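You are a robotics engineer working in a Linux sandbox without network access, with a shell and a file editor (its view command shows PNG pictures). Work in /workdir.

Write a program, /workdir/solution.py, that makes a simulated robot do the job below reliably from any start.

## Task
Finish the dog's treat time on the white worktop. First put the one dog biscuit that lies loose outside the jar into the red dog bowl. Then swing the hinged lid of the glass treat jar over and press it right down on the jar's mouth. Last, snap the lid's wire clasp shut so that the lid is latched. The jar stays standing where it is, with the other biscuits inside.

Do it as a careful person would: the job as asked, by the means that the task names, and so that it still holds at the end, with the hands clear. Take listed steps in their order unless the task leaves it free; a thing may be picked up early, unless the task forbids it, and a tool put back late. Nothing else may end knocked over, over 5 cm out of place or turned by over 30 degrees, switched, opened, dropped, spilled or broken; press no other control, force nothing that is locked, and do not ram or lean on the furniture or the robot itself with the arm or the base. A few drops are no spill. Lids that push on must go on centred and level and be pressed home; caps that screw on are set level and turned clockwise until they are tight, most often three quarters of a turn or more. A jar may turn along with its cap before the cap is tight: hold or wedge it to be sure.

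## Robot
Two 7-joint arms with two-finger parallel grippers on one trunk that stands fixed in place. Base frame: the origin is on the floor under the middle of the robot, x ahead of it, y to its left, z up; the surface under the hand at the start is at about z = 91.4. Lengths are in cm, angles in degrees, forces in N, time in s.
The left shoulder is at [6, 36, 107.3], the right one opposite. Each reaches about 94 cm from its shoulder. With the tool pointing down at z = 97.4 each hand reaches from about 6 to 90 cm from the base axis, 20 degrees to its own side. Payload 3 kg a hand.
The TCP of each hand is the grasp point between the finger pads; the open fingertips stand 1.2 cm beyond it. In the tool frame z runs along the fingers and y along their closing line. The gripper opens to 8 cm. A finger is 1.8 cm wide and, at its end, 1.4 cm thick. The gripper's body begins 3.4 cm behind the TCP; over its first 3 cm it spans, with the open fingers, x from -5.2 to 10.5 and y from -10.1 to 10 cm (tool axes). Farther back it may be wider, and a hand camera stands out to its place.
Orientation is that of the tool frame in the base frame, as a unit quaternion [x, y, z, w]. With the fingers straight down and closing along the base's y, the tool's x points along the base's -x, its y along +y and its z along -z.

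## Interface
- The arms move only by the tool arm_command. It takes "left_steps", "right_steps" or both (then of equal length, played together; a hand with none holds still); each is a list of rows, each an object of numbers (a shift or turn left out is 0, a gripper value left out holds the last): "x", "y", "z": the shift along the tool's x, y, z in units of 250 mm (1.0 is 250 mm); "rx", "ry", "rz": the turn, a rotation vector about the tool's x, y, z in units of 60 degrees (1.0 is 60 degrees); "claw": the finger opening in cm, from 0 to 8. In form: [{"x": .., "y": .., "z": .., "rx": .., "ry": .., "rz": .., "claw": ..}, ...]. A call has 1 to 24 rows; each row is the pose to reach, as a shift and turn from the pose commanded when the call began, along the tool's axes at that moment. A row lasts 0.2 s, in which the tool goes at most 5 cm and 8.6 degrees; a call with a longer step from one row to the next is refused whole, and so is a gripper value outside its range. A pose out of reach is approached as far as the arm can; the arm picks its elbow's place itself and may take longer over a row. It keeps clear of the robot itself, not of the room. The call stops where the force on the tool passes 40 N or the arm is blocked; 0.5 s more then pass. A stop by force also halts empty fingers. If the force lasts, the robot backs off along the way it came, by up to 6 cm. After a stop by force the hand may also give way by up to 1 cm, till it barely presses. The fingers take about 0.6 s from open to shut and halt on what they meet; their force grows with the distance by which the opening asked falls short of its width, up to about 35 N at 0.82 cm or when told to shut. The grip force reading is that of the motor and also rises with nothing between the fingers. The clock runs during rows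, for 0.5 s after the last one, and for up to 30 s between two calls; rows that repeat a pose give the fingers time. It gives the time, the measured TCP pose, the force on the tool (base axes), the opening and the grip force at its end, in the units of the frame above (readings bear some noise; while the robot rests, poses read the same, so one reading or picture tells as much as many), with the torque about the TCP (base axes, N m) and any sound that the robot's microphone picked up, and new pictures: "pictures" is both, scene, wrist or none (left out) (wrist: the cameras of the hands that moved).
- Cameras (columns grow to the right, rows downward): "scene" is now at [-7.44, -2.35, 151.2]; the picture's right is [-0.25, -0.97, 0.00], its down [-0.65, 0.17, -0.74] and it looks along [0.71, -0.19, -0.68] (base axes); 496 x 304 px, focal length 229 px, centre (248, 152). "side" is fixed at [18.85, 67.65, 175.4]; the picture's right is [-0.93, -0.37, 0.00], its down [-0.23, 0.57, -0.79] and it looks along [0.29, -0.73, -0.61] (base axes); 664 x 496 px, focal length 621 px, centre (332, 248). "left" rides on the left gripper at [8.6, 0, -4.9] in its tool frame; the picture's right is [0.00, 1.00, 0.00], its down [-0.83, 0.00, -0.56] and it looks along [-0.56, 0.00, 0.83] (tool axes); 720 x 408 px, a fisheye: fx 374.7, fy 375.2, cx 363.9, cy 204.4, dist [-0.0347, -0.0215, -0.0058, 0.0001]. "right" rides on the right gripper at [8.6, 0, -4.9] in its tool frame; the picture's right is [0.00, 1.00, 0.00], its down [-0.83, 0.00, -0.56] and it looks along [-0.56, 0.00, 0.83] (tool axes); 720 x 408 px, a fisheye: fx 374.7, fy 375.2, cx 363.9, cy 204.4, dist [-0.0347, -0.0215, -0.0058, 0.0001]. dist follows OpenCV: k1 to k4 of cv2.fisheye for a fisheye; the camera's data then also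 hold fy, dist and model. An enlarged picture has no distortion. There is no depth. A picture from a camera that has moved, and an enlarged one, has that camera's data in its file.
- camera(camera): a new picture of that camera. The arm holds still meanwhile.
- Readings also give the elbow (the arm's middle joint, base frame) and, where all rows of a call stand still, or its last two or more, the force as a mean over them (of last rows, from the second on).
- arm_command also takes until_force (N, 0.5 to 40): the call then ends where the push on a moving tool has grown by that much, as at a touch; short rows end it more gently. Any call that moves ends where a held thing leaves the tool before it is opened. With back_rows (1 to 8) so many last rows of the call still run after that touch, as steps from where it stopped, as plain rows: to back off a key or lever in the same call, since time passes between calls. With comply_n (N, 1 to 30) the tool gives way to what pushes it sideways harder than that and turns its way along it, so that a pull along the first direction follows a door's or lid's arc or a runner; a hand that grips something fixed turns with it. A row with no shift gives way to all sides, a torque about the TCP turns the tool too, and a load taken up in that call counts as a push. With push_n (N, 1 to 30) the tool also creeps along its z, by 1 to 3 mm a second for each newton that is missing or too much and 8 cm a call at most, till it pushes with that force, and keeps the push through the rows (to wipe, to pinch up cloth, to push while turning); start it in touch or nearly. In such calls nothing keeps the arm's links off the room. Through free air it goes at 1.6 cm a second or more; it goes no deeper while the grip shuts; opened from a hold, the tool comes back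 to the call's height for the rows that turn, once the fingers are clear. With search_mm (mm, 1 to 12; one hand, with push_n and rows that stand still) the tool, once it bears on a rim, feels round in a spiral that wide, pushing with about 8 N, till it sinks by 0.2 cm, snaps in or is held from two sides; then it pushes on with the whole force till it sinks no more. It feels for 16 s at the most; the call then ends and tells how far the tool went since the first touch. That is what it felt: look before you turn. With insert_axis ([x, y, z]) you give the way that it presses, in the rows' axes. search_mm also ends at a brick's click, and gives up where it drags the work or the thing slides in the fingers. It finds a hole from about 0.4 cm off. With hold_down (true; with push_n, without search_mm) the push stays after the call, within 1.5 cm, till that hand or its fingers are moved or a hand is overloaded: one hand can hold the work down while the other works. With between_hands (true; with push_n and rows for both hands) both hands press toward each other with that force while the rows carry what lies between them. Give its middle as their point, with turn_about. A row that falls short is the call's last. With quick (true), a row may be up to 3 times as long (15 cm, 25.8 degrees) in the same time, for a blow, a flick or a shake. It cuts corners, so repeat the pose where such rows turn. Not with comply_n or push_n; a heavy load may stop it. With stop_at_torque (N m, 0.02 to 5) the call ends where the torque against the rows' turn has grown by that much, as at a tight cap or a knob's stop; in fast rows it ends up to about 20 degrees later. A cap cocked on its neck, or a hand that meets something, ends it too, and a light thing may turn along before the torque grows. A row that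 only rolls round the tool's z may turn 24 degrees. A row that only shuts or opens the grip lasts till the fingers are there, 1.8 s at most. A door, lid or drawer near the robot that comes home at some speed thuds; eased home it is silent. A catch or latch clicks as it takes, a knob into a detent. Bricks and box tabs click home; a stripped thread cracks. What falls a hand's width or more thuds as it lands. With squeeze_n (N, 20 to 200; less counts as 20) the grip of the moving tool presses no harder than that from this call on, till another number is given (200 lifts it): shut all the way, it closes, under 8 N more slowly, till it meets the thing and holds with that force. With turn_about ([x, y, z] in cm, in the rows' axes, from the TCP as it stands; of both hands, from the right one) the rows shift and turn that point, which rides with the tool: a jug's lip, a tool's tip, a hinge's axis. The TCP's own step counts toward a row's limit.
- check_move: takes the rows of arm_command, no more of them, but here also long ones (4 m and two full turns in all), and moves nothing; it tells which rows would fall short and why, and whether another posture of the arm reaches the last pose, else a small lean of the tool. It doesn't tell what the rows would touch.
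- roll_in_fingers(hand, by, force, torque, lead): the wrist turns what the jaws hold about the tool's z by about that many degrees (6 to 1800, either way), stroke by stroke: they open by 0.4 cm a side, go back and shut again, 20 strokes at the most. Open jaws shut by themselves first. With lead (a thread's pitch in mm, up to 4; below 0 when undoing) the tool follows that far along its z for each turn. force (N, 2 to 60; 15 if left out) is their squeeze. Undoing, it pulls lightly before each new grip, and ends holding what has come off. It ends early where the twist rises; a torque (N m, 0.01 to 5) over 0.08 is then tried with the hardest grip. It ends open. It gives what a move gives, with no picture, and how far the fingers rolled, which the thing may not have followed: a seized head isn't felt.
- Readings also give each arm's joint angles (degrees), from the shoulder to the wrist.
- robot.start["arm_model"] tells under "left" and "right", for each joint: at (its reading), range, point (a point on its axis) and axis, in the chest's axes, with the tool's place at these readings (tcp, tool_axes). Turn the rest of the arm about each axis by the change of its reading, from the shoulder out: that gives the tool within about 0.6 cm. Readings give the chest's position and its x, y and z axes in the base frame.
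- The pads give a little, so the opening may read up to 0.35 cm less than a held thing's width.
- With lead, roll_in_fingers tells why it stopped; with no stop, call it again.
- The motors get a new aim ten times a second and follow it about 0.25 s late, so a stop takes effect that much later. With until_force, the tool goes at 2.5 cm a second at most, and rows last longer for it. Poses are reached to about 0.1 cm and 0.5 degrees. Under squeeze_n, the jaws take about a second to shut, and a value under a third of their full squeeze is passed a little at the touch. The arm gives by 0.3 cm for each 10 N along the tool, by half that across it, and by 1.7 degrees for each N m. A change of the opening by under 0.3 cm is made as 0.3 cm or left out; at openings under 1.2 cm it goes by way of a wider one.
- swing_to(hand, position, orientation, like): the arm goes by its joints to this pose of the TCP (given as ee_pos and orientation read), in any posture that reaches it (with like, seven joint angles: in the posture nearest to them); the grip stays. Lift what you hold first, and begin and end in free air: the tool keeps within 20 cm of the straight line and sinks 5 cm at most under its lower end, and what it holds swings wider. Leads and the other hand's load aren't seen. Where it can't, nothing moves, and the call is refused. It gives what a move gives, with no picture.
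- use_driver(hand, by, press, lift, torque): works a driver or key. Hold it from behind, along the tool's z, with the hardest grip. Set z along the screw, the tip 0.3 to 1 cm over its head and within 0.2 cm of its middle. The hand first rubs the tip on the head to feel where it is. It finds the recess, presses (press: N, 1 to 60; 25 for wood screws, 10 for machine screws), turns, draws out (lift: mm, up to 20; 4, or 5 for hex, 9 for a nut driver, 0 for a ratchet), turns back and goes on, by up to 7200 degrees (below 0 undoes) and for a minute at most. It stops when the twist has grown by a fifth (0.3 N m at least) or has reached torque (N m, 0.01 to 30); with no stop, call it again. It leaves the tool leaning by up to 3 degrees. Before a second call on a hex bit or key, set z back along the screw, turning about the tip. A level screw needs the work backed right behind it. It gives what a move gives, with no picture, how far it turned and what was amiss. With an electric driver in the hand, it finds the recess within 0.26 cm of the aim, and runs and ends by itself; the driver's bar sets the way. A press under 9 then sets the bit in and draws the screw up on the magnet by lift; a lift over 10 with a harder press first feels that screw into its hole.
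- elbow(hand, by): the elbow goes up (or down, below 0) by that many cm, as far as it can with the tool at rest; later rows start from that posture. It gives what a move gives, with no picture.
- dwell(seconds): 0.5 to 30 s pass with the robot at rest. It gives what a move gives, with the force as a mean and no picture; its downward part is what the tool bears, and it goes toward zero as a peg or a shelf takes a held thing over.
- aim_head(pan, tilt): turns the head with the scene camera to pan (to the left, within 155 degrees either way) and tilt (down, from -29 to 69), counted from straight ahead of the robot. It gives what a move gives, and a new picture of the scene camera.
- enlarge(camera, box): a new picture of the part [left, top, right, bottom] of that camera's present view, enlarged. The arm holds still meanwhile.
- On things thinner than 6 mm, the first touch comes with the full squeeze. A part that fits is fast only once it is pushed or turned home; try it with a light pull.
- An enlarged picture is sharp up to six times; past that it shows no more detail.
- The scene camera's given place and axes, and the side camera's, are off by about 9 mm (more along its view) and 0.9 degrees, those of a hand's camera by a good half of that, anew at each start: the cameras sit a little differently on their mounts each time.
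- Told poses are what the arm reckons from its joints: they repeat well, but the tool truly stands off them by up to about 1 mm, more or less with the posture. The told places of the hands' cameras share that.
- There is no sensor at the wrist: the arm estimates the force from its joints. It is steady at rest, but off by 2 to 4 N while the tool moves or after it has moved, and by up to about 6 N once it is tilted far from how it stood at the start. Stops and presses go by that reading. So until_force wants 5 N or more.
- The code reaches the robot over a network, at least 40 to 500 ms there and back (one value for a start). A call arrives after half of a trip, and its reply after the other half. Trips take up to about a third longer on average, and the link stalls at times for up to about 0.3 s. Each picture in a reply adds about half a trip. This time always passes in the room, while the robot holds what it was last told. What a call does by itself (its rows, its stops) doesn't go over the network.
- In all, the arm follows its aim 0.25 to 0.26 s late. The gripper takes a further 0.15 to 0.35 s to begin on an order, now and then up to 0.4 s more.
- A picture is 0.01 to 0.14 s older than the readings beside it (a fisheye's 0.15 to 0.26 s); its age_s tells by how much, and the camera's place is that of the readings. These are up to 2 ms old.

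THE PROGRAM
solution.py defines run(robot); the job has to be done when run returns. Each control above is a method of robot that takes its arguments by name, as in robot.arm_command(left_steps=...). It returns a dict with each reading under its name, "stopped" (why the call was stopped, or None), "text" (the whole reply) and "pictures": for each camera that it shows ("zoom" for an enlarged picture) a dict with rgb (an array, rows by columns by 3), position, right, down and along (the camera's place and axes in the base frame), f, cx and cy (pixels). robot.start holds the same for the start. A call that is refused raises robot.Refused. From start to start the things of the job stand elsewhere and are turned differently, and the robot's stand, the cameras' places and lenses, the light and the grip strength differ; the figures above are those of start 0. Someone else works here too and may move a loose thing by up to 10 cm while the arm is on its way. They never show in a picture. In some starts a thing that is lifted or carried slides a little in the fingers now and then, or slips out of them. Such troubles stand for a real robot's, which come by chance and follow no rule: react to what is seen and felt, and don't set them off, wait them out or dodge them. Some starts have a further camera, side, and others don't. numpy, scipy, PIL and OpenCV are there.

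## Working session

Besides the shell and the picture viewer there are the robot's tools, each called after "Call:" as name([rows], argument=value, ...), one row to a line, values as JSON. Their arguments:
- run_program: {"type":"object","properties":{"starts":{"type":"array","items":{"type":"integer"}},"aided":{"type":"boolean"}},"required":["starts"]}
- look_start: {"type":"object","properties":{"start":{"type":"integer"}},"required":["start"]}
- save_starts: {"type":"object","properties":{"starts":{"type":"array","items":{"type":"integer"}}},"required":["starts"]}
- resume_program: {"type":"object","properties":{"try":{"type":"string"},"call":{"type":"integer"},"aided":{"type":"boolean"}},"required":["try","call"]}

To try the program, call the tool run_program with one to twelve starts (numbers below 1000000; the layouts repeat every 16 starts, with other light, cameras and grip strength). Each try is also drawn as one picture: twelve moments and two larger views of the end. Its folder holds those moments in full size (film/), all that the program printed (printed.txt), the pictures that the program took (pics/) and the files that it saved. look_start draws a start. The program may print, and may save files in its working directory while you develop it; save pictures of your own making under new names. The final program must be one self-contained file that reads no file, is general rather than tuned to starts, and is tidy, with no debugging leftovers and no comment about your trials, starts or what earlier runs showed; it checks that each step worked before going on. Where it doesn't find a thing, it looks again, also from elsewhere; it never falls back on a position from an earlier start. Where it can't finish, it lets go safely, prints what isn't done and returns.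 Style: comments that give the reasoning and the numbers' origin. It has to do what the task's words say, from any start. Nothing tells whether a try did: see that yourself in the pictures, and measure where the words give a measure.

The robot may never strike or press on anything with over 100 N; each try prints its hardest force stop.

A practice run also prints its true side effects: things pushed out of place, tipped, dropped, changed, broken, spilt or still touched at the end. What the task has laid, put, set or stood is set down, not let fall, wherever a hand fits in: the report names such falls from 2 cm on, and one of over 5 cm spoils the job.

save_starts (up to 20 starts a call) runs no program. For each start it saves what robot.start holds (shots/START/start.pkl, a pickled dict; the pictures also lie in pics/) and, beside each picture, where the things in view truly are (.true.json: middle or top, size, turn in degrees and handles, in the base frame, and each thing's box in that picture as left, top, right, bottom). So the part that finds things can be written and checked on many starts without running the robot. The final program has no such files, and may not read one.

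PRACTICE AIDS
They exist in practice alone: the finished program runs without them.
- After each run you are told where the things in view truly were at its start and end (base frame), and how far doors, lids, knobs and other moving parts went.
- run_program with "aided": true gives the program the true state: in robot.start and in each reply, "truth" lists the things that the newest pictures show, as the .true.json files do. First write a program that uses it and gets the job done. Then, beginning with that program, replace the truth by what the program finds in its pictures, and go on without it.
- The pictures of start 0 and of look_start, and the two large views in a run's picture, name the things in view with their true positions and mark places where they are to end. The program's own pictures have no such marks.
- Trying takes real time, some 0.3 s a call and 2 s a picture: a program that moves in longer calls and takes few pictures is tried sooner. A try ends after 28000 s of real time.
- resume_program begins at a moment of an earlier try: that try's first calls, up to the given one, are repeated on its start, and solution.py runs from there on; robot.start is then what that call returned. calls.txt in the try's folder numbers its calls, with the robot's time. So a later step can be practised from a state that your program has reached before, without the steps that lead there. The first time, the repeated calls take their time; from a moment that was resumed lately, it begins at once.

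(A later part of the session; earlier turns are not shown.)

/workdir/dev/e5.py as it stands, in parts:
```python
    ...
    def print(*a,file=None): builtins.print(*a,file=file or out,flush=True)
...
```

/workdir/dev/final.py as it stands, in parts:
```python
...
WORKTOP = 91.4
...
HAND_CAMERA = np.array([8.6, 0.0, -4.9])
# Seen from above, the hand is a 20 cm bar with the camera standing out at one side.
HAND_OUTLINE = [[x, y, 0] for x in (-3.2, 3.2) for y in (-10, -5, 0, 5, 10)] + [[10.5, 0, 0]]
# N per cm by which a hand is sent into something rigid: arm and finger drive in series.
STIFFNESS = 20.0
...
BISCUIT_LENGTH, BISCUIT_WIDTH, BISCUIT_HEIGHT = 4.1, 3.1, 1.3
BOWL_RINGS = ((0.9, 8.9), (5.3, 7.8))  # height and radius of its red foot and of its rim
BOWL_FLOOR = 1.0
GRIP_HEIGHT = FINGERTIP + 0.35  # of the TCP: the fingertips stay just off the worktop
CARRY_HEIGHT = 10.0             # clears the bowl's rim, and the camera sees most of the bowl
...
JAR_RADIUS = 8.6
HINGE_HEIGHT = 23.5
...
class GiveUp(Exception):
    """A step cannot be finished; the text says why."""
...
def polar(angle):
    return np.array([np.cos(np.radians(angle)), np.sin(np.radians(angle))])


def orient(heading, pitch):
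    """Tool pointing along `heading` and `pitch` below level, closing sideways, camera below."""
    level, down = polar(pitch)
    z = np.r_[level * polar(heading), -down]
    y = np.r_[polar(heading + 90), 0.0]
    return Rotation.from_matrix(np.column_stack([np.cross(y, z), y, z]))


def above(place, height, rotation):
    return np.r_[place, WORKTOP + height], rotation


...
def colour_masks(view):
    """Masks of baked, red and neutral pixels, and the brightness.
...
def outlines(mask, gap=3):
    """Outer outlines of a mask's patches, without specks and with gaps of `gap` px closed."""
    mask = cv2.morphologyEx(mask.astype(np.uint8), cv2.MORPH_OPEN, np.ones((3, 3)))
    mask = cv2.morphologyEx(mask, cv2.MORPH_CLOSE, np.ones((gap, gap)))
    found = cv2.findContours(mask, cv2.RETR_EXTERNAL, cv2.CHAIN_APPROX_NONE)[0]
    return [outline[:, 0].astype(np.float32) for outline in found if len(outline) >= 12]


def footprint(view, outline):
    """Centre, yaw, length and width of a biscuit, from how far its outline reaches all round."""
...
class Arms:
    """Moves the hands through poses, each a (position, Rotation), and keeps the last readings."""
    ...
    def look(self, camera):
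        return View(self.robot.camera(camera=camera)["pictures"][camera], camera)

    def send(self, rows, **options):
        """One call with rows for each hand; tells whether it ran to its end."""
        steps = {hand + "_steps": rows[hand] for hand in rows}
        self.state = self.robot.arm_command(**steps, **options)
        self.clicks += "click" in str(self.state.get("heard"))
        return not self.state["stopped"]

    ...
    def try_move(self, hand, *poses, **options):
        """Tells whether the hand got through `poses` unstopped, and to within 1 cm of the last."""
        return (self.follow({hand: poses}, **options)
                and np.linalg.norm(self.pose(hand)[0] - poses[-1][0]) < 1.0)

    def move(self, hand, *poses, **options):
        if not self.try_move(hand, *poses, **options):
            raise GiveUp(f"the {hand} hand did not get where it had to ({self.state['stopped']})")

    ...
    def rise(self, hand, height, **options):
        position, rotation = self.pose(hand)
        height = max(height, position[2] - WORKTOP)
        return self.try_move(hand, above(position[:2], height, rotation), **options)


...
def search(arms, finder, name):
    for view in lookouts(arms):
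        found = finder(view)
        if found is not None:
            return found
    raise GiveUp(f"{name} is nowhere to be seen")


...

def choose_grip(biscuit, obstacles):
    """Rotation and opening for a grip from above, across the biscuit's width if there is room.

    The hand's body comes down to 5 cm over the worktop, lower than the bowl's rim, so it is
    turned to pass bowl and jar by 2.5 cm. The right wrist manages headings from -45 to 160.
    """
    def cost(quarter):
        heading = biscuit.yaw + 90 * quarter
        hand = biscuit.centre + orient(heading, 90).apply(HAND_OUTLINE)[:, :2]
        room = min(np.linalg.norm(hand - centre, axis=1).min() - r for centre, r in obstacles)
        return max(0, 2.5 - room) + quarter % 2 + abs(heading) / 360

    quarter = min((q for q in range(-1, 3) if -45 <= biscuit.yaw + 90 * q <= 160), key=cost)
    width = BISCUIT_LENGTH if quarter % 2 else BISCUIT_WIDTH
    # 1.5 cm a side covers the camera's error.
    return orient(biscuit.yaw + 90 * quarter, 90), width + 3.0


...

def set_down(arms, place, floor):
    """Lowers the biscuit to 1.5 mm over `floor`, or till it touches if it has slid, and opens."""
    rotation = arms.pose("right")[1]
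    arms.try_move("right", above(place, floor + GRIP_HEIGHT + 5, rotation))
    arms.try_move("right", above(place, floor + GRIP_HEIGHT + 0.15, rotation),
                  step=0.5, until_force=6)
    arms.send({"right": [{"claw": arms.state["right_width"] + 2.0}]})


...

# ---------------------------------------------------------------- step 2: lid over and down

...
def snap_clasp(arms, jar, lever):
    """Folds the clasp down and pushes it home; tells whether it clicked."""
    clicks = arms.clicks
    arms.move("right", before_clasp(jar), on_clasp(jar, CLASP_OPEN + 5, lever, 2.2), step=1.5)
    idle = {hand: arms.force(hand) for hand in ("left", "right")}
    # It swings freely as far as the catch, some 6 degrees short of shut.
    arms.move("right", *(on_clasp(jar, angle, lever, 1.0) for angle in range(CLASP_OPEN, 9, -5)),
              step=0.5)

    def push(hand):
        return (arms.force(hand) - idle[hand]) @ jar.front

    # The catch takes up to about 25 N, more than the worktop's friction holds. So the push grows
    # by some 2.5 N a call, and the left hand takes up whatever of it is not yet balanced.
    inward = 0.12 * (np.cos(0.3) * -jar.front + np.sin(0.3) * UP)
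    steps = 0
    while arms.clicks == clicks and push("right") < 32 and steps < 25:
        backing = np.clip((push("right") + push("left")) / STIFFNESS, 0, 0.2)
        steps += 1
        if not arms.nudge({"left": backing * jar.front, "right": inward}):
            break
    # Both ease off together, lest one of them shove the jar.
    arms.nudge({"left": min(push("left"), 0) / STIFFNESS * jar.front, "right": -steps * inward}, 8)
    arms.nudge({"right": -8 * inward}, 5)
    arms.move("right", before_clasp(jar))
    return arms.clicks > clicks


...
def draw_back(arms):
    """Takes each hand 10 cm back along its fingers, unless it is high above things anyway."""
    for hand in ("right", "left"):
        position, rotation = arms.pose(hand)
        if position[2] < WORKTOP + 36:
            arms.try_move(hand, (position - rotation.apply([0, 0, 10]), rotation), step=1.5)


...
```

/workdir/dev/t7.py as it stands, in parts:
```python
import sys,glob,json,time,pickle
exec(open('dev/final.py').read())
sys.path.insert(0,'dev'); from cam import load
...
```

Call:
run_program(starts=[98,100,101,104,106,107,108,109])

```text
start 98: the program ran to its end; ended at 139 s after 68 calls; force stops 0; side effects: none; picture: runs/012_start98/film.png
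truly, at the start (base frame, cm): spare dog biscuit middle [41.4, -4.3, 92.0], turned -129.0 degrees; dog food bowl middle [38.7, -32.6, 94.1], turned -114.0 degrees; treat jar lid middle [74.8, 10.5, 119.1], turned to 150.0 degrees (shut 0.0, open 150.0); jar clasp middle [77.4, 13.0, 126.3], turned to 75.0 degrees (shut 0.0, open 75.0); velvet hanger middle [70.0, 47.1, 125.0], turned 180.0 degrees
truly, at the end (base frame, cm): spare dog biscuit middle [37.8, -32.8, 93.0], turned -129.0 degrees; dog food bowl middle [38.7, -32.6, 94.1], turned -114.0 degrees; treat jar lid middle [68.4, 4.3, 113.1], turned to -0.0 degrees (shut 0.0, open 150.0); jar clasp middle [65.5, 1.6, 108.0], turned to 0.0 degrees (shut 0.0, open 75.0); dotted dog lead middle [63.1, -12.2, 93.0], its own corners [[59.3, -4.4, 91.5], [63.4, -16.8, 91.5], [63.4, -16.8, 94.5], [59.3, -4.4, 94.5]], 19% lying open; lead loop clamp middle [63.7, -16.8, 93.1], turned 63.0 degrees; dog biscuit middle [66.7, 4.3, 101.7], turned -45.0 degrees; snap hook middle [60.8, -0.6, 93.1], turned -122.0 degrees; dog biscuit middle [66.1, 5.8, 99.6], turned 76.0 degrees; dog biscuit middle [69.1, 1.9, 96.7], turned -32.0 degrees; dog biscuit middle [66.8, 4.3, 95.7], turned 69.0 degrees; dog biscuit middle [67.3, 6.1, 97.9], turned 159.0 degrees; dog biscuit middle [69.7, 6.4, 100.5], turned -51.0 degrees; dog biscuit middle [71.8, 3.0, 98.2], turned -117.0 degrees; dog biscuit middle [70.0, 1.6, 94.6], turned -35.0 degrees; dog biscuit middle [66.4, 8.8, 99.0], turned -127.0 degrees
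truly, parts that move: treat jar lid turns from 0 (shut) to 150 (open) degrees: 150 at the start, -0 to 150 on the way, -0 at the end; jar clasp turns from 0 (shut) to 75 (open) degrees: 75 at the start, -0 to 75 on the way, 0 at the end; left drawer slides from 0 (shut) to 420 (open) mm: 0 at the start, 0 to 0 on the way, 0 at the end; crate bolt slides from 0 (shut) to 43 (open) mm: 0 at the start, 0 to 0 on the way, 0 at the end; right drawer slides from 0 (shut) to 420 (open) mm: 0 at the start, 0 to 0 on the way, 0 at the end; left sunglasses arm turns from 0 (shut) to 87 (open) degrees: -0 at the start, -0 to -0 on the way, -0 at the end; right sunglasses arm turns from 0 (shut) to 87 (open) degrees: -0 at the start, -0 to -0 on the way, -0 at the end
Done: the biscuit is in the bowl, the lid is down and the clasp has clicked.

start 100: the program ran to its end; ended at 145 s after 67 calls; force stops 0; side effects: none; picture: runs/012_start100/film.png
truly, at the start (base frame, cm): spare dog biscuit middle [40.0, -3.1, 92.0], turned 23.0 degrees; dog food bowl middle [39.2, -45.7, 94.1], turned 17.0 degrees; treat jar lid middle [74.8, 10.5, 119.1], turned to 150.0 degrees (shut 0.0, open 150.0); jar clasp middle [77.4, 13.0, 126.3], turned to 75.0 degrees (shut 0.0, open 75.0)
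truly, at the end (base frame, cm): spare dog biscuit middle [38.5, -45.7, 93.0], turned 23.0 degrees; dog food bowl middle [39.2, -45.7, 94.1], turned 17.0 degrees; treat jar lid middle [68.4, 4.3, 113.1], turned to -0.0 degrees (shut 0.0, open 150.0); jar clasp middle [65.5, 1.6, 108.0], turned to 0.0 degrees (shut 0.0, open 75.0); dotted dog lead middle [63.1, -12.2, 93.0], its own corners [[59.3, -4.4, 91.5], [63.4, -16.8, 91.5], [63.4, -16.8, 94.5], [59.3, -4.4, 94.5]], 19% lying open; lead loop clamp middle [63.7, -16.8, 93.1], turned 63.0 degrees; dog biscuit middle [66.8, 4.4, 101.7], turned -45.0 degrees; snap hook middle [60.8, -0.6, 93.1], turned -122.0 degrees; dog biscuit middle [66.1, 5.9, 99.6], turned 76.0 degrees; dog biscuit middle [69.2, 1.9, 96.7], turned -32.0 degrees; dog biscuit middle [66.8, 4.3, 95.7], turned 69.0 degrees; dog biscuit middle [67.3, 6.1, 97.9], turned 159.0 degrees; dog biscuit middle [69.8, 6.5, 100.5], turned -51.0 degrees; dog biscuit middle [71.8, 3.0, 98.2], turned -116.0 degrees; dog biscuit middle [70.1, 1.6, 94.6], turned -35.0 degrees; dog biscuit middle [66.4, 8.8, 99.0], turned -127.0 degrees
truly, parts that move: treat jar lid turns from 0 (shut) to 150 (open) degrees: 150 at the start, -0 to 150 on the way, -0 at the end; jar clasp turns from 0 (shut) to 75 (open) degrees: 75 at the start, -0 to 75 on the way, 0 at the end; left drawer slides from 0 (shut) to 420 (open) mm: 0 at the start, 0 to 0 on the way, 0 at the end; right sunglasses arm turns from 0 (shut) to 87 (open) degrees: -0 at the start, -0 to -0 on the way, -0 at the end; right drawer slides from 0 (shut) to 420 (open) mm: 0 at the start, 0 to 0 on the way, 0 at the end; crate bolt slides from 0 (shut) to 43 (open) mm: 0 at the start, 0 to 0 on the way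, 0 at the end; left sunglasses arm turns from 0 (shut) to 87 (open) degrees: -0 at the start, -0 to -0 on the way, -0 at the end
Done: the biscuit is in the bowl, the lid is down and the clasp has clicked.

start 101: the program ran to its end; ended at 129 s after 68 calls; force stops 0; side effects: none; picture: runs/012_start101/film.png
truly, at the start (base frame, cm): spare dog biscuit middle [35.3, 3.4, 92.0], turned -107.0 degrees; dog food bowl middle [39.1, -23.7, 94.1], turned -116.0 degrees; treat jar lid middle [74.8, 15.5, 119.1], turned to 150.0 degrees (shut 0.0, open 150.0); jar clasp middle [77.4, 18.0, 126.3], turned to 75.0 degrees (shut 0.0, open 75.0)
truly, at the end (base frame, cm): spare dog biscuit middle [39.3, -23.0, 93.0], turned -107.0 degrees; dog food bowl middle [39.1, -23.7, 94.1], turned -116.0 degrees; treat jar lid middle [68.4, 9.3, 113.1], turned to -0.0 degrees (shut 0.0, open 150.0); jar clasp middle [65.5, 6.6, 108.0], turned to 0.0 degrees (shut 0.0, open 75.0); dotted dog lead middle [63.1, -7.2, 93.0], its own corners [[59.3, 0.6, 91.5], [63.4, -11.8, 91.5], [63.4, -11.8, 94.5], [59.3, 0.6, 94.5]], 19% lying open; lead loop clamp middle [63.7, -11.8, 93.1], turned 63.0 degrees; dog biscuit middle [66.8, 9.4, 101.7], turned -45.0 degrees; snap hook middle [60.8, 4.4, 93.1], turned -122.0 degrees; dog biscuit middle [66.1, 10.9, 99.6], turned 76.0 degrees; dog biscuit middle [69.1, 6.9, 96.7], turned -32.0 degrees; dog biscuit middle [66.8, 9.4, 95.7], turned 69.0 degrees; dog biscuit middle [67.3, 11.1, 97.9], turned 159.0 degrees; dog biscuit middle [69.8, 11.5, 100.5], turned -51.0 degrees; dog biscuit middle [71.8, 8.0, 98.2], turned -117.0 degrees; dog biscuit middle [70.1, 6.6, 94.6], turned -35.0 degrees; dog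 biscuit middle [66.4, 13.8, 99.0], turned -127.0 degrees
truly, parts that move: treat jar lid turns from 0 (shut) to 150 (open) degrees: 150 at the start, -0 to 150 on the way, -0 at the end; jar clasp turns from 0 (shut) to 75 (open) degrees: 75 at the start, 0 to 75 on the way, 0 at the end; left drawer slides from 0 (shut) to 420 (open) mm: 0 at the start, 0 to 0 on the way, 0 at the end; crate bolt slides from 0 (shut) to 43 (open) mm: 0 at the start, 0 to 0 on the way, 0 at the end; left sunglasses arm turns from 0 (shut) to 87 (open) degrees: -0 at the start, -0 to -0 on the way, -0 at the end; right drawer slides from 0 (shut) to 420 (open) mm: 0 at the start, 0 to 0 on the way, 0 at the end
Done: the biscuit is in the bowl, the lid is down and the clasp has clicked.

start 104: the program ran to its end; ended at 134 s after 66 calls; force stops 0; side effects: none; picture: runs/012_start104/film.png
truly, at the start (base frame, cm): spare dog biscuit middle [37.5, 1.0, 92.0], turned -64.0 degrees; dog food bowl middle [38.4, -18.7, 94.1], turned 80.0 degrees; treat jar lid middle [79.8, 15.5, 119.1], turned to 150.0 degrees (shut 0.0, open 150.0); jar clasp middle [82.4, 18.0, 126.3], turned to 75.0 degrees (shut 0.0, open 75.0)
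truly, at the end (base frame, cm): spare dog biscuit middle [38.7, -18.7, 93.0], turned -63.0 degrees; dog food bowl middle [38.4, -18.7, 94.1], turned 80.0 degrees; treat jar lid middle [73.4, 9.3, 113.1], turned to -0.0 degrees (shut 0.0, open 150.0); jar clasp middle [70.5, 6.6, 108.0], turned to 0.0 degrees (shut 0.0, open 75.0); dotted dog lead middle [68.1, -7.2, 93.0], its own corners [[64.3, 0.6, 91.5], [68.4, -11.8, 91.5], [68.4, -11.8, 94.5], [64.3, 0.6, 94.5]], 19% lying open; lead loop clamp middle [68.7, -11.8, 93.1], turned 63.0 degrees; dog biscuit middle [71.7, 9.3, 101.7], turned -45.0 degrees; snap hook middle [65.8, 4.4, 93.1], turned -122.0 degrees; dog biscuit middle [71.1, 10.8, 99.6], turned 76.0 degrees; dog biscuit middle [74.1, 6.9, 96.7], turned -32.0 degrees; dog biscuit middle [71.8, 9.3, 95.7], turned 69.0 degrees; dog biscuit middle [72.3, 11.1, 97.9], turned 159.0 degrees; dog biscuit middle [74.8, 11.5, 100.5], turned -51.0 degrees; dog biscuit middle [76.8, 8.0, 98.2], turned -117.0 degrees; dog biscuit middle [75.0, 6.6, 94.6], turned -35.0 degrees; dog biscuit middle [71.4, 13.8, 99.0], turned -127.0 degrees
truly, parts that move: treat jar lid turns from 0 (shut) to 150 (open) degrees: 150 at the start, -0 to 150 on the way, -0 at the end; jar clasp turns from 0 (shut) to 75 (open) degrees: 75 at the start, 0 to 75 on the way, 0 at the end; left drawer slides from 0 (shut) to 420 (open) mm: 0 at the start, 0 to 0 on the way, 0 at the end; crate bolt slides from 0 (shut) to 43 (open) mm: 0 at the start, 0 to 0 on the way, 0 at the end; right drawer slides from 0 (shut) to 420 (open) mm: 0 at the start, 0 to 0 on the way, 0 at the end
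Done: the biscuit is in the bowl, the lid is down and the clasp has clicked.

start 106: the program ran to its end; ended at 126 s after 74 calls; force stops 0; side effects: none; picture: runs/012_start106/film.png
truly, at the start (base frame, cm): spare dog biscuit middle [36.5, 0.8, 92.0], turned -73.0 degrees; dog food bowl middle [33.1, -41.3, 94.1], turned -70.0 degrees; treat jar lid middle [74.8, 10.5, 119.1], turned to 150.0 degrees (shut 0.0, open 150.0); jar clasp middle [77.4, 13.0, 126.3], turned to 75.0 degrees (shut 0.0, open 75.0)
truly, at the end (base frame, cm): spare dog biscuit middle [33.6, -42.3, 93.0], turned -72.0 degrees; dog food bowl middle [33.1, -41.3, 94.1], turned -70.0 degrees; treat jar lid middle [68.4, 4.3, 113.1], turned to -0.0 degrees (shut 0.0, open 150.0); jar clasp middle [65.5, 1.6, 108.0], turned to 0.0 degrees (shut 0.0, open 75.0); dotted dog lead middle [63.1, -12.2, 93.0], its own corners [[59.3, -4.4, 91.5], [63.4, -16.8, 91.5], [63.4, -16.8, 94.5], [59.3, -4.4, 94.5]], 19% lying open; lead loop clamp middle [63.7, -16.8, 93.1], turned 63.0 degrees; dog biscuit middle [66.7, 4.4, 101.7], turned -44.0 degrees; snap hook middle [60.8, -0.5, 93.1], turned -122.0 degrees; dog biscuit middle [66.1, 5.9, 99.6], turned 76.0 degrees; dog biscuit middle [69.1, 2.0, 96.7], turned -32.0 degrees; dog biscuit middle [66.8, 4.4, 95.7], turned 69.0 degrees; dog biscuit middle [67.3, 6.1, 97.9], turned 159.0 degrees; dog biscuit middle [69.8, 6.5, 100.5], turned -51.0 degrees; dog biscuit middle [71.8, 3.0, 98.2], turned -116.0 degrees; dog biscuit middle [70.1, 1.6, 94.6], turned -35.0 degrees; dog biscuit middle [66.4, 8.8, 99.0], turned -126.0 degrees
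truly, parts that move: treat jar lid turns from 0 (shut) to 150 (open) degrees: 150 at the start, -0 to 150 on the way, -0 at the end; jar clasp turns from 0 (shut) to 75 (open) degrees: 75 at the start, -0 to 75 on the way, 0 at the end; left drawer slides from 0 (shut) to 420 (open) mm: 0 at the start, 0 to 0 on the way, 0 at the end; right drawer slides from 0 (shut) to 420 (open) mm: 0 at the start, 0 to 0 on the way, 0 at the end; right sunglasses arm turns from 0 (shut) to 87 (open) degrees: -0 at the start, -0 to -0 on the way, -0 at the end; crate bolt slides from 0 (shut) to 43 (open) mm: 0 at the start, 0 to 0 on the way, 0 at the end
Done: the biscuit is in the bowl, the lid is down and the clasp has clicked.

start 107: the program ran to its end; ended at 117 s after 65 calls; force stops 0; side effects: none; picture: runs/012_start107/film.png
truly, at the start (base frame, cm): spare dog biscuit middle [51.6, 0.2, 92.0], turned -16.0 degrees; dog food bowl middle [39.5, -40.0, 94.1], turned 108.0 degrees; treat jar lid middle [74.8, 15.5, 119.1], turned to 150.0 degrees (shut 0.0, open 150.0); jar clasp middle [77.4, 18.0, 126.3], turned to 75.0 degrees (shut 0.0, open 75.0)
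truly, at the end (base frame, cm): spare dog biscuit middle [39.8, -40.1, 93.0], turned -16.0 degrees; dog food bowl middle [39.5, -40.0, 94.1], turned 108.0 degrees; treat jar lid middle [68.4, 9.3, 113.1], turned to -0.0 degrees (shut 0.0, open 150.0); jar clasp middle [65.5, 6.6, 108.0], turned to 0.0 degrees (shut 0.0, open 75.0); dotted dog lead middle [63.1, -7.2, 93.0], its own corners [[59.3, 0.6, 91.5], [63.4, -11.8, 91.5], [63.4, -11.8, 94.5], [59.3, 0.6, 94.5]], 19% lying open; lead loop clamp middle [63.7, -11.8, 93.1], turned 63.0 degrees; dog biscuit middle [66.8, 9.4, 101.7], turned -44.0 degrees; snap hook middle [60.8, 4.5, 93.1], turned -122.0 degrees; dog biscuit middle [66.1, 10.8, 99.6], turned 76.0 degrees; dog biscuit middle [69.1, 6.9, 96.8], turned -31.0 degrees; dog biscuit middle [66.8, 9.3, 95.7], turned 69.0 degrees; dog biscuit middle [67.3, 11.1, 97.9], turned 159.0 degrees; dog biscuit middle [69.8, 11.5, 100.5], turned -50.0 degrees; dog biscuit middle [71.8, 8.0, 98.2], turned -117.0 degrees; dog biscuit middle [70.1, 6.6, 94.6], turned -35.0 degrees; dog biscuit middle [66.4, 13.8, 99.0], turned -127.0 degrees
truly, parts that move: treat jar lid turns from 0 (shut) to 150 (open) degrees: 150 at the start, -0 to 150 on the way, -0 at the end; jar clasp turns from 0 (shut) to 75 (open) degrees: 75 at the start, -0 to 75 on the way, 0 at the end; left drawer slides from 0 (shut) to 420 (open) mm: 0 at the start, 0 to 0 on the way, 0 at the end; left sunglasses arm turns from 0 (shut) to 87 (open) degrees: -0 at the start, -0 to -0 on the way, -0 at the end; right drawer slides from 0 (shut) to 420 (open) mm: 0 at the start, 0 to 0 on the way, 0 at the end; right sunglasses arm turns from 0 (shut) to 87 (open) degrees: -0 at the start, -0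 to -0 on the way, -0 at the end; crate bolt slides from 0 (shut) to 43 (open) mm: 0 at the start, 0 to 0 on the way, 0 at the end
Done: the biscuit is in the bowl, the lid is down and the clasp has clicked.

start 108: the program ran to its end; ended at 123 s after 67 calls; force stops 0; side effects: none; picture: runs/012_start108/film.png
truly, at the start (base frame, cm): spare dog biscuit middle [48.6, 1.4, 92.0], turned -28.0 degrees; dog food bowl middle [43.5, -26.5, 94.1], turned -145.0 degrees; treat jar lid middle [79.8, 15.5, 119.1], turned to 150.0 degrees (shut 0.0, open 150.0); jar clasp middle [82.4, 18.0, 126.3], turned to 75.0 degrees (shut 0.0, open 75.0)
truly, at the end (base frame, cm): spare dog biscuit middle [43.6, -27.0, 93.0], turned -28.0 degrees; dog food bowl middle [43.5, -26.5, 94.1], turned -145.0 degrees; treat jar lid middle [73.4, 9.3, 113.1], turned to -0.0 degrees (shut 0.0, open 150.0); jar clasp middle [70.5, 6.5, 108.0], turned to 0.0 degrees (shut 0.0, open 75.0); dotted dog lead middle [68.1, -7.2, 93.0], its own corners [[64.3, 0.6, 91.5], [68.4, -11.8, 91.5], [68.4, -11.8, 94.5], [64.3, 0.6, 94.5]], 19% lying open; lead loop clamp middle [68.7, -11.8, 93.1], turned 63.0 degrees; dog biscuit middle [71.8, 9.3, 101.7], turned -44.0 degrees; snap hook middle [65.8, 4.4, 93.1], turned -122.0 degrees; dog biscuit middle [71.1, 10.8, 99.6], turned 76.0 degrees; dog biscuit middle [74.1, 6.9, 96.8], turned -32.0 degrees; dog biscuit middle [71.8, 9.3, 95.7], turned 69.0 degrees; dog biscuit middle [72.3, 11.1, 97.9], turned 159.0 degrees; dog biscuit middle [74.8, 11.4, 100.5], turned -50.0 degrees; dog biscuit middle [76.8, 8.0, 98.2], turned -117.0 degrees; dog biscuit middle [75.1, 6.6, 94.6], turned -35.0 degrees; dog biscuit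 middle [71.4, 13.8, 99.0], turned -127.0 degrees
truly, parts that move: treat jar lid turns from 0 (shut) to 150 (open) degrees: 150 at the start, -0 to 150 on the way, -0 at the end; jar clasp turns from 0 (shut) to 75 (open) degrees: 75 at the start, 0 to 75 on the way, 0 at the end; left drawer slides from 0 (shut) to 420 (open) mm: 0 at the start, 0 to 0 on the way, 0 at the end; left sunglasses arm turns from 0 (shut) to 87 (open) degrees: -0 at the start, -0 to -0 on the way, -0 at the end; right drawer slides from 0 (shut) to 420 (open) mm: 0 at the start, 0 to 0 on the way, 0 at the end; crate bolt slides from 0 (shut) to 43 (open) mm: 0 at the start, 0 to 0 on the way, 0 at the end; right sunglasses arm turns from 0 (shut) to 87 (open) degrees: -0 at the start, -0 to -0 on the way, -0 at the end
Done: the biscuit is in the bowl, the lid is down and the clasp has clicked.

start 109: the program ran to its end; ended at 119 s after 65 calls; force stops 0; side effects: none; picture: runs/012_start109/film.png
truly, at the start (base frame, cm): spare dog biscuit middle [33.5, -0.7, 92.0], turned -36.0 degrees; dog food bowl middle [40.0, -18.3, 94.1], turned -74.0 degrees; treat jar lid middle [74.8, 15.5, 119.1], turned to 150.0 degrees (shut 0.0, open 150.0); jar clasp middle [77.4, 18.0, 126.3], turned to 75.0 degrees (shut 0.0, open 75.0)
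truly, at the end (base frame, cm): spare dog biscuit middle [39.9, -18.3, 93.0], turned -35.0 degrees; dog food bowl middle [40.0, -18.3, 94.1], turned -74.0 degrees; treat jar lid middle [68.4, 9.3, 113.1], turned to -0.0 degrees (shut 0.0, open 150.0); jar clasp middle [65.5, 6.6, 108.0], turned to 0.0 degrees (shut 0.0, open 75.0); dotted dog lead middle [63.1, -7.2, 93.0], its own corners [[59.3, 0.6, 91.5], [63.4, -11.8, 91.5], [63.4, -11.8, 94.5], [59.3, 0.6, 94.5]], 19% lying open; lead loop clamp middle [63.7, -11.8, 93.1], turned 63.0 degrees; dog biscuit middle [66.7, 9.4, 101.7], turned -45.0 degrees; snap hook middle [60.8, 4.5, 93.1], turned -122.0 degrees; dog biscuit middle [66.1, 10.9, 99.6], turned 76.0 degrees; dog biscuit middle [69.1, 6.9, 96.8], turned -32.0 degrees; dog biscuit middle [66.8, 9.4, 95.7], turned 69.0 degrees; dog biscuit middle [67.3, 11.1, 97.9], turned 159.0 degrees; dog biscuit middle [69.7, 11.5, 100.5], turned -51.0 degrees; dog biscuit middle [71.7, 8.0, 98.2], turned -117.0 degrees; dog biscuit middle [70.0, 6.6, 94.6], turned -35.0 degrees; dog biscuit middle [66.4, 13.8, 99.0], turned -127.0 degrees
truly, parts that move: treat jar lid turns from 0 (shut) to 150 (open) degrees: 150 at the start, -0 to 150 on the way, -0 at the end; jar clasp turns from 0 (shut) to 75 (open) degrees: 75 at the start, 0 to 75 on the way, 0 at the end; left drawer slides from 0 (shut) to 420 (open) mm: 0 at the start, 0 to 0 on the way, 0 at the end; crate bolt slides from 0 (shut) to 43 (open) mm: 0 at the start, 0 to 0 on the way, 0 at the end
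Done: the biscuit is in the bowl, the lid is down and the clasp has clicked.
```

```bash
cd /workdir && python3 dev/summ.py runs/011_start0 runs/012_*; tail -32 runs/012_start106/log.txt | cut -c1-170
```

```text
011_start0 picks ['True'] grip ['h-21, 6.1'] jar [(0.05, 0.11, 44.5)] sc [0.97, 0.97, 0.98, 0.98, 0.92, 0.8] miss 0.01 press ['[1.92, 0.49, 0.06]', '[0.9, 26.1, -1.9]'] steps 8 peak 10.6 ['True'] [] ['122.1:in row 5 (left hand): the arm was blocked (hand on something outsid']
012_start100 picks ['True'] grip ['h24, 6.1'] jar [(-0.15, 0.12, 44.8)] sc [0.97, 0.97, 0.97, 0.97, 0.87, 0.79] miss 0.02 press ['[1.91, 0.6, 0.03]', '[2.0, 26.0, -1.4]'] steps 9 peak 13.9 ['True'] [] []
012_start101 picks ['True'] grip ['h73, 6.1'] jar [(-0.04, 0.16, 44.5)] sc [0.98, 0.97, 0.98, 0.96, 0.9, 0.91] miss 0.03 press ['[1.82, 0.57, 0.02]', '[1.6, 25.4, -3.9]'] steps 10 peak 11.0 ['True'] ['79.4'] []
012_start104 picks ['True'] grip ['h118, 6.1'] jar [(0.05, 0.12, 44.6)] sc [0.97, 0.95, 0.98, 0.94, 0.95, 0.92] miss 0.03 press ['[1.94, 0.52, -0.02]', '[0.5, 26.6, -1.8]'] steps 8 peak 12.3 ['True'] [] []
012_start106 picks ['True'] grip ['h108, 6.1'] jar [(0.16, -0.01, 44.3)] sc [0.97, 0.97, 0.98, 0.97, 0.9, 0.87] miss 0.01 press ['[1.89, 0.55, 0.02]', '[0.0, 25.6, -3.0]'] steps 12 peak 17.9 ['True'] [] []
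012_start107 picks ['True'] grip ['h-16, 6.1'] jar [(-0.23, -0.05, 44.8)] sc [0.97, 0.96, 0.98, 0.96, 0.95, 0.91] miss 0.0 press ['[1.93, 0.62, 0.04]', '[-0.3, 25.4, -3.0]'] steps 7 peak 9.6 ['True'] [] []
012_start108 picks ['True'] grip ['h-28, 6.1'] jar [(-0.0, 0.16, 45.2)] sc [0.98, 0.97, 0.98, 0.97, 0.85, 0.87] miss 0.03 press ['[1.91, 0.54, 0.01]', '[0.2, 25.9, -1.6]'] steps 9 peak 11.9 ['True'] [] []
012_start109 picks ['True'] grip ['h-35, 6.1'] jar [(-0.03, 0.02, 44.4)] sc [0.97, 0.96, 0.98, 0.96, 0.95, 0.87] miss 0.01 press ['[1.9, 0.58, -0.01]', '[1.9, 27.0, -4.1]'] steps 7 peak 12.6 ['True'] [] []
012_start98 picks ['True'] grip ['h50, 6.1'] jar [(0.03, -0.07, 44.5)] sc [0.98, 0.96, 0.98, 0.96, 0.93, 0.79] miss 0.01 press ['[1.84, 0.54, 0.06]', '[-0.2, 26.0, -2.3]'] steps 7 peak 9.2 ['True'] [] []
    80.8 r 15 l [0.05, 9.04, 8.98] [1.6, 2.1, -0.2] 0.0 r [10.6, -10.14, -0.1] [1.4, 3.1, -3.0] 0.0  
    82.9 r 4 l [0.06, 9.04, 8.98] [-1.3, 3.9, -1.3] 0.0 r [19.01, -5.01, 0.07] [1.0, 2.9, -2.9] 0.0  
swing_lid  None
    84.3 r 4 l [0.06, 9.04, 8.99] [-0.1, 3.9, -0.4] 0.0 r [12.56, 5.15, -4.21] [2.5, 2.1, -4.0] 0.0  
lid_is_up  False
    86.1 r 4 l [0.05, 9.04, 8.98] [2.0, 2.4, -0.2] 0.0 r [19.0, -5.02, 0.03] [1.0, 3.2, -2.8] 0.0  
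    88.6 l 9 l [1.82, 2.36, 0.04] [1.5, 0.3, 0.2] 2.99 r [18.96, -5.02, 0.03] [0.1, 2.6, -2.8] 0.0  
    92.3 l 24 l [1.88, 0.61, -0.01] [-0.1, 1.7, 0.2] 2.99 r [18.95, -5.03, 0.07] [0.1, 2.6, -2.7] 0.0  stopped in row 15 (left hand): the force on the tool changed by as 
    94.9 l 10 l [1.89, 0.55, 0.02] [0.0, 25.6, -3.0] 3.03 r [19.0, -5.0, 0.1] [0.1, 2.7, -2.7] 0.0   [65.7, 32.4, -59.1, 78.2, 35.7, 74.8, -38.9]
press_lid  None
    96.4 r 4 l [1.92, 0.54, 0.03] [0.7, 26.1, -2.7] 3.03 r [14.94, -5.69, 0.01] [0.9, 3.2, -3.2] 0.0  
    100.4 r 17 l [1.93, 0.53, 0.05] [0.8, 25.7, -2.1] 3.03 r [9.79, -9.23, -0.06] [1.9, 2.6, -2.7] 0.0  
    101.2 l+r 1 l [1.94, 0.53, 0.05] [-0.4, 25.5, -1.9] 2.99 r [9.68, -9.16, -0.06] [1.4, 2.4, -2.7] 0.0  
    102.0 l+r 1 l [1.96, 0.53, 0.05] [-0.0, 26.5, -0.3] 2.99 r [9.58, -9.13, 0.03] [0.9, 2.3, -2.2] 0.0  
    102.8 l+r 1 l [1.96, 0.53, 0.05] [-0.2, 25.8, -1.5] 2.99 r [9.54, -9.12, 0.05] [3.0, 2.0, -1.6] 0.0  
    103.6 l+r 1 l [1.97, 0.53, 0.06] [-0.3, 25.5, -1.6] 2.99 r [9.5, -9.11, 0.05] [5.2, 2.1, 0.0] 0.0  
    104.5 l+r 1 l [2.03, 0.48, 0.1] [-2.5, 24.6, -2.9] 3.06 r [9.44, -9.17, -0.11] [6.5, 0.2, -3.1] 0.0  
    105.3 l+r 1 l [2.05, 0.48, 0.11] [-4.4, 23.5, -2.5] 3.09 r [9.4, -9.18, -0.14] [8.7, -0.7, -3.2] 0.0  
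    106.1 l+r 1 l [2.05, 0.47, 0.11] [-5.8, 23.2, -1.3] 3.09 r [9.35, -9.21, -0.1] [11.5, -1.1, -3.5] 0.0  
    106.9 l+r 1 l [2.09, 0.46, 0.11] [-8.4, 22.6, -1.7] 3.16 r [9.29, -9.29, -0.15] [13.5, -2.5, -3.8] 0.0  
    107.7 l+r 1 l [2.14, 0.45, 0.13] [-12.1, 22.3, -3.0] 3.23 r [9.27, -9.26, -0.24] [16.0, -3.4, -3.4] 0.0  
    108.5 l+r 1 l [2.15, 0.45, 0.15] [-13.4, 22.4, -2.0] 3.26 r [9.24, -9.25, -0.29] [17.9, -3.8, -3.5] 0.0  
    110.3 l+r 1 l [2.18, 0.44, 0.18] [-15.3, 23.0, -3.2] 3.33 r [9.02, -9.26, -0.24] [16.7, -4.0, -3.0] 0.0  
    111.1 l+r 1 l [2.18, 0.44, 0.18] [-15.0, 23.1, -2.6] 3.33 r [8.92, -9.28, -0.27] [16.4, -5.2, -2.9] 0.0 click 
    113.3 l+r 8 l [2.13, 0.41, 0.18] [1.2, 23.7, 3.7] 3.37 r [9.81, -9.23, 0.05] [0.2, 3.2, -2.6] 0.0  
    114.9 r 5 l [2.13, 0.41, 0.18] [1.2, 23.8, 3.7] 3.37 r [10.74, -9.55, 0.07] [0.8, 3.7, -3.5] 0.0  
    116.2 r 3 l [2.13, 0.4, 0.18] [-1.0, 24.0, 1.2] 3.37 r [19.03, -4.92, -0.02] [-0.1, 2.2, -2.5] 0.0  
snap_clasp  True
    119.3 l 10 l [2.31, 1.29, -0.02] [-0.5, 1.0, 1.6] 3.06 r [18.95, -5.0, -0.02] [0.2, 2.3, -2.5] 0.0  
    121.8 l 9 l [0.13, 9.02, 8.95] [1.5, 2.5, -0.6] 3.06 r [18.98, -5.0, -0.06] [1.2, 2.5, -3.2] 0.0  
    123.8 r 7 l [-0.04, 9.0, 9.05] [-0.2, 3.4, -1.3] 3.06 r [28.03, -1.24, -1.96] [0.4, 2.0, -1.8] 0.0  
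    125.8 l 7 l [0.0, 14.09, 17.68] [-0.1, 1.9, -0.9] 3.06 r [28.0, -1.24, -1.95] [1.2, 3.1, -3.0] 0.0  
```

```bash
cd /workdir && python3 - <<'E'
s=open('dev/final.py').read()
def rep(a,b):
    global s
    assert s.count(a)==1,a
    s=s.replace(a,b)
def span(a,b,new):
    global s
    s=s[:s.index(a)]+new+s[s.index(b):]
rep('''# Seen from above, the hand is a 20 cm bar with the camera standing out at one side.
HAND_OUTLINE = [[x, y, 0] for x in (-3.2, 3.2) for y in (-10, -5, 0, 5, 10)] + [[10.5, 0, 0]]
''','''# The underside of the hand's body is a 20 cm bar, with the camera standing out at one side.
HAND_UNDERSIDE = ([[x, y, -3.4] for x in (-3.2, 3.2) for y in (-10, -5, 0, 5, 10)]
                  + [[7.0, 0, -3.4], [10.5, 0, -3.4]])
''')
rep('''BOWL_FLOOR = 1.0
''','''BOWL_FLOOR, BOWL_HEIGHT = 1.0, 5.5
''')
span("def choose_grip(","# ---------------------------------------------------------------- step 2",'''def choose_grip(biscuit, jar, bowl):
    """Rotation and opening for a grip: upright and across the biscuit's width if there is room.

    The hand's body comes down to 5 cm over the worktop, lower than the bowl's rim. Close to the
    bowl or the jar it therefore turns and leans away; the pads then square the biscuit up.
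    """
    obstacles = ((bowl, BOWL_RINGS[1][1], BOWL_HEIGHT), (jar.hinge[:2], JAR_RADIUS, HINGE_HEIGHT))

    def cost(grip):
        turn, pitch = grip
        hand = orient(biscuit.yaw + turn, pitch).apply(HAND_UNDERSIDE)
        hand += np.r_[biscuit.centre, GRIP_HEIGHT]
        # 2.5 cm to the side covers the cameras' errors; heights are known six times as well.
        room = min(np.maximum(np.linalg.norm(hand[:, :2] - centre, axis=1) - radius,
                              6 * (hand[:, 2] - height)).min()
                   for centre, radius, height in obstacles)
        askew, lengthwise = abs(polar(2 * turn)[1]), abs(polar(turn)[1])
        return (max(0, 2.5 - room) + 0.5 * (askew + lengthwise + (pitch != 90))
                + abs(biscuit.yaw + turn) / 1000)

    # The right wrist's range allows headings from -45 to 160 degrees all over the worktop.
    turns = [turn for turn in range(-135, 256, 15) if -45 <= biscuit.yaw + turn <= 160]
    turn, pitch = min(((turn, pitch) for turn in turns for pitch in (90, 75, 105)), key=cost)
    width = np.abs(polar(turn)) @ [BISCUIT_WIDTH, BISCUIT_LENGTH]
    return orient(biscuit.yaw + turn, pitch), min(width + 3.0, 8.0)  # 1.5 cm a side for errors


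def holds_biscuit(arms):
    """Whether the shut fingers stand between the biscuit's least and greatest measure apart."""
    diagonal = np.hypot(BISCUIT_LENGTH, BISCUIT_WIDTH)
    return BISCUIT_HEIGHT - 0.5 < arms.state["right_width"] < diagonal


def pick_biscuit(arms, biscuit, jar, bowl):
    """Tells whether the biscuit was gripped. It may be moved, so each stage down looks anew."""
    # Down first and then across, so that the wrist passes under the other hand.
    if arms.pose("right")[0][2] > WORKTOP + 25:
        arms.move("right", above((35, -20), 22, orient(0, 90)))
    for height in (16, 8, 8, 8):
        rotation, claw = choose_grip(biscuit, jar, bowl)
        if not arms.try_move("right", above(biscuit.centre, height, rotation), claw=claw):
            return False
        view = arms.look("right")
        expected, biscuit = biscuit, find_biscuit(view, jar)
        if biscuit is None or biscuit.in_bowl:
            return False
        if height == 16 and (seen := find_bowl(view)) is not None:
            bowl = seen
        if height == 8 and np.linalg.norm(biscuit.centre - expected.centre) < 1.5:
            break
    else:
        return False
    rotation, claw = choose_grip(biscuit, jar, bowl)
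    if not arms.try_move("right", above(biscuit.centre, 6, rotation), claw=claw):
        return False
    arms.try_move("right", above(biscuit.centre, GRIP_HEIGHT, rotation), step=0.5, until_force=8)
    # Stopped more than 5 mm short, a finger stands on something or would take too little.
    if arms.pose("right")[0][2] > WORKTOP + GRIP_HEIGHT + 0.5:
        return False
    view = arms.look("right")
    if not any(np.linalg.norm(footprint(view, outline)[0] - biscuit.centre) < 1.3
               for outline in outlines(colour_masks(view)[0])):
        return False
    arms.send({"right": [{"claw": 0.0}]}, squeeze_n=20)  # the gentlest grip on offer
    return holds_biscuit(arms)


def carry_to(arms, place):
    """Lifts the biscuit and takes it over `place`, with the hand upright at its present heading."""
    x, y, _ = arms.pose("right")[1].apply([0, 1, 0])
    pose = above(place, CARRY_HEIGHT, orient(np.degrees(np.arctan2(-x, y)), 90))
    return arms.rise("right", CARRY_HEIGHT, step=1.5) and arms.try_move("right", pose, step=2.5)


def lower_onto(arms, place, floor):
    """Lowers the biscuit to 1.5 mm over `floor`, or till it touches; tells whether it is down.

    One that has slid or swung in the fingers touches up to 2.5 cm early, the bowl's rim 4.5 cm.
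    """
    rotation, height = arms.pose("right")[1], floor + GRIP_HEIGHT + 0.15
    arms.try_move("right", above(place, height + 6, rotation))
    arms.try_move("right", above(place, height, rotation), step=0.5, until_force=6)
    return arms.pose("right")[0][2] < WORKTOP + height + 2.8


def release(arms):
    arms.send({"right": [{"claw": min(arms.state["right_width"] + 2.0, 8.0)}]})


def bring_to_bowl(arms, bowl):
    """Sets the biscuit down in the bowl, once a look from above agrees on where that stands."""
    for _ in range(5):
        arrived = carry_to(arms, bowl)
        if not holds_biscuit(arms):
            return
        expected, bowl = bowl, find_bowl(arms.look("right"))
        if bowl is None:
            bowl = search(arms, find_bowl, "the red bowl")
        elif (arrived and np.linalg.norm(bowl - expected) < 2.5
              and lower_onto(arms, bowl, BOWL_FLOOR)):
            release(arms)
            return
    raise GiveUp("the hand could not be brought down into the bowl")


def serve_biscuit(arms, jar):
    """Goes on till a picture shows the biscuit in the bowl: a miss or slip just starts over."""
    # The left hand waits high and near the trunk, out of the right arm's way.
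    arms.move("left", above((28, 27), 53, orient(0, 90)))
    for attempts_left in range(6, -1, -1):
        biscuit = search(arms, lambda view: find_biscuit(view, jar), "the loose biscuit")
        if biscuit.in_bowl:
            return
        if not attempts_left:
            raise GiveUp("the biscuit could not be picked up and held")
        bowl = search(arms, find_bowl, "the red bowl")
        if pick_biscuit(arms, biscuit, jar, bowl):
            source = arms.pose("right")[0][:2]
            try:
                bring_to_bowl(arms, bowl)
            except GiveUp:  # back onto the worktop with it, where it lay
                carry_to(arms, source)
                lower_onto(arms, source, 0)
                release(arms)
                raise
        arms.rise("right", 16, step=1.5)


''')
rep('''    # The catch takes up to about 25 N, more than the worktop's friction holds. So the push grows
    # by some 2.5 N a call, and the left hand takes up whatever of it is not yet balanced.
''','''    # The catch takes up to about 25 N, more than the worktop's friction holds. So the push grows
    # by some 2.5 N a call and the left hand answers it, with four fifths: as that bears 9 cm
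    # higher up, an equal force would rock the jar forward.
''')
rep('''np.clip((push("right") + push("left")) / STIFFNESS, 0, 0.2)''','''np.clip((0.8 * push("right") + push("left")) / STIFFNESS, 0, 0.2)''')
rep("Takes each hand 10 cm back","Takes each hand 6 cm back")
rep("rotation.apply([0, 0, 10]), rotation), step=1.5)","rotation.apply([0, 0, 6]), rotation), step=1.5)")
open('dev/final.py','w').write(s)
d=open('dev/debug.py').read().replace("set_down","lower_onto")
d=d.replace("""x.as_matrix()[1,1])):.0f}\"""","""x.as_matrix()[1,1])):.0f}/{np.degrees(np.arccos(min(1,-x.as_matrix()[2,2]))):.0f}\"""")
open('dev/debug.py','w').write(d)
E
python3 --version
cat > dev/inject1.py <<'E'


def run(robot):
    """Dev only: lays the biscuit at awkward places, fakes stale findings, and lets step 1 recover."""
    global find_biscuit, find_bowl
    arms = Arms(robot); jar = search(arms, find_jar, 'jar')
    arms.move("left", above((28, 27), 53, orient(0, 90)))
    bowl = search(arms, find_bowl, 'bowl')
    def note(*a): print(*a, file=_log, flush=True); print(*a)
    spots = [('bowl', 90, 12.0, 30), ('bowl', 100, 15.0, 100), ('bowl', 45, 12.2, 60), ('jar', 180, 13.5, 70)]
    for what, ang, dist, h in spots:
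        for k in range(3):
            b = search(arms, lambda v: find_biscuit(v, jar), 'biscuit')
            ok = pick_biscuit(arms, b, jar, bowl); note('PICK', ok, arms.state['right_width'])
            if ok: break
            arms.rise('right', 16)
        if not ok: return
        arms.rise('right', 12)
        if what == 'bowl':
            arms.move('right', above(bowl, 14, orient(ang, 90))); bowl = find_bowl(arms.look('right'))
        p = (bowl if what == 'bowl' else jar.hinge[:2]) + dist * polar(ang)
        R = orient(h, 90) if what == 'bowl' else orient(0, 80)
        arms.move('right', above(p, 12, R)); arms.try_move('right', above(p, 2.6, R), step=.5, until_force=8); release(arms); arms.rise('right', 16)
        note('LAID', what, ang, dist)
    fb, fw, n = find_biscuit, find_bowl, {'b': 0}
    def stale_bowl(v):
        r = fw(v)
        if r is not None and arms.state['right_width'] > 4.6: return r + [3, -9]
        return r
    def stale_biscuit(v, j):
        r = fb(v, j)
        if r is not None and n['b'] < 2: n['b'] += 1; return r._replace(centre=r.centre + [-8, -5])
        return r
    find_biscuit, find_bowl = stale_biscuit, stale_bowl
    arms.send({'right': [{'claw': 6.0}]})
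    serve_biscuit(arms, jar); note('SERVED')
E
cat dev/final.py dev/debug.py dev/inject1.py > solution.py && (cd /tmp && python3 -c "exec(open('/workdir/solution.py').read())") && echo ok
```

```text
Python 3.13.15
ok
```

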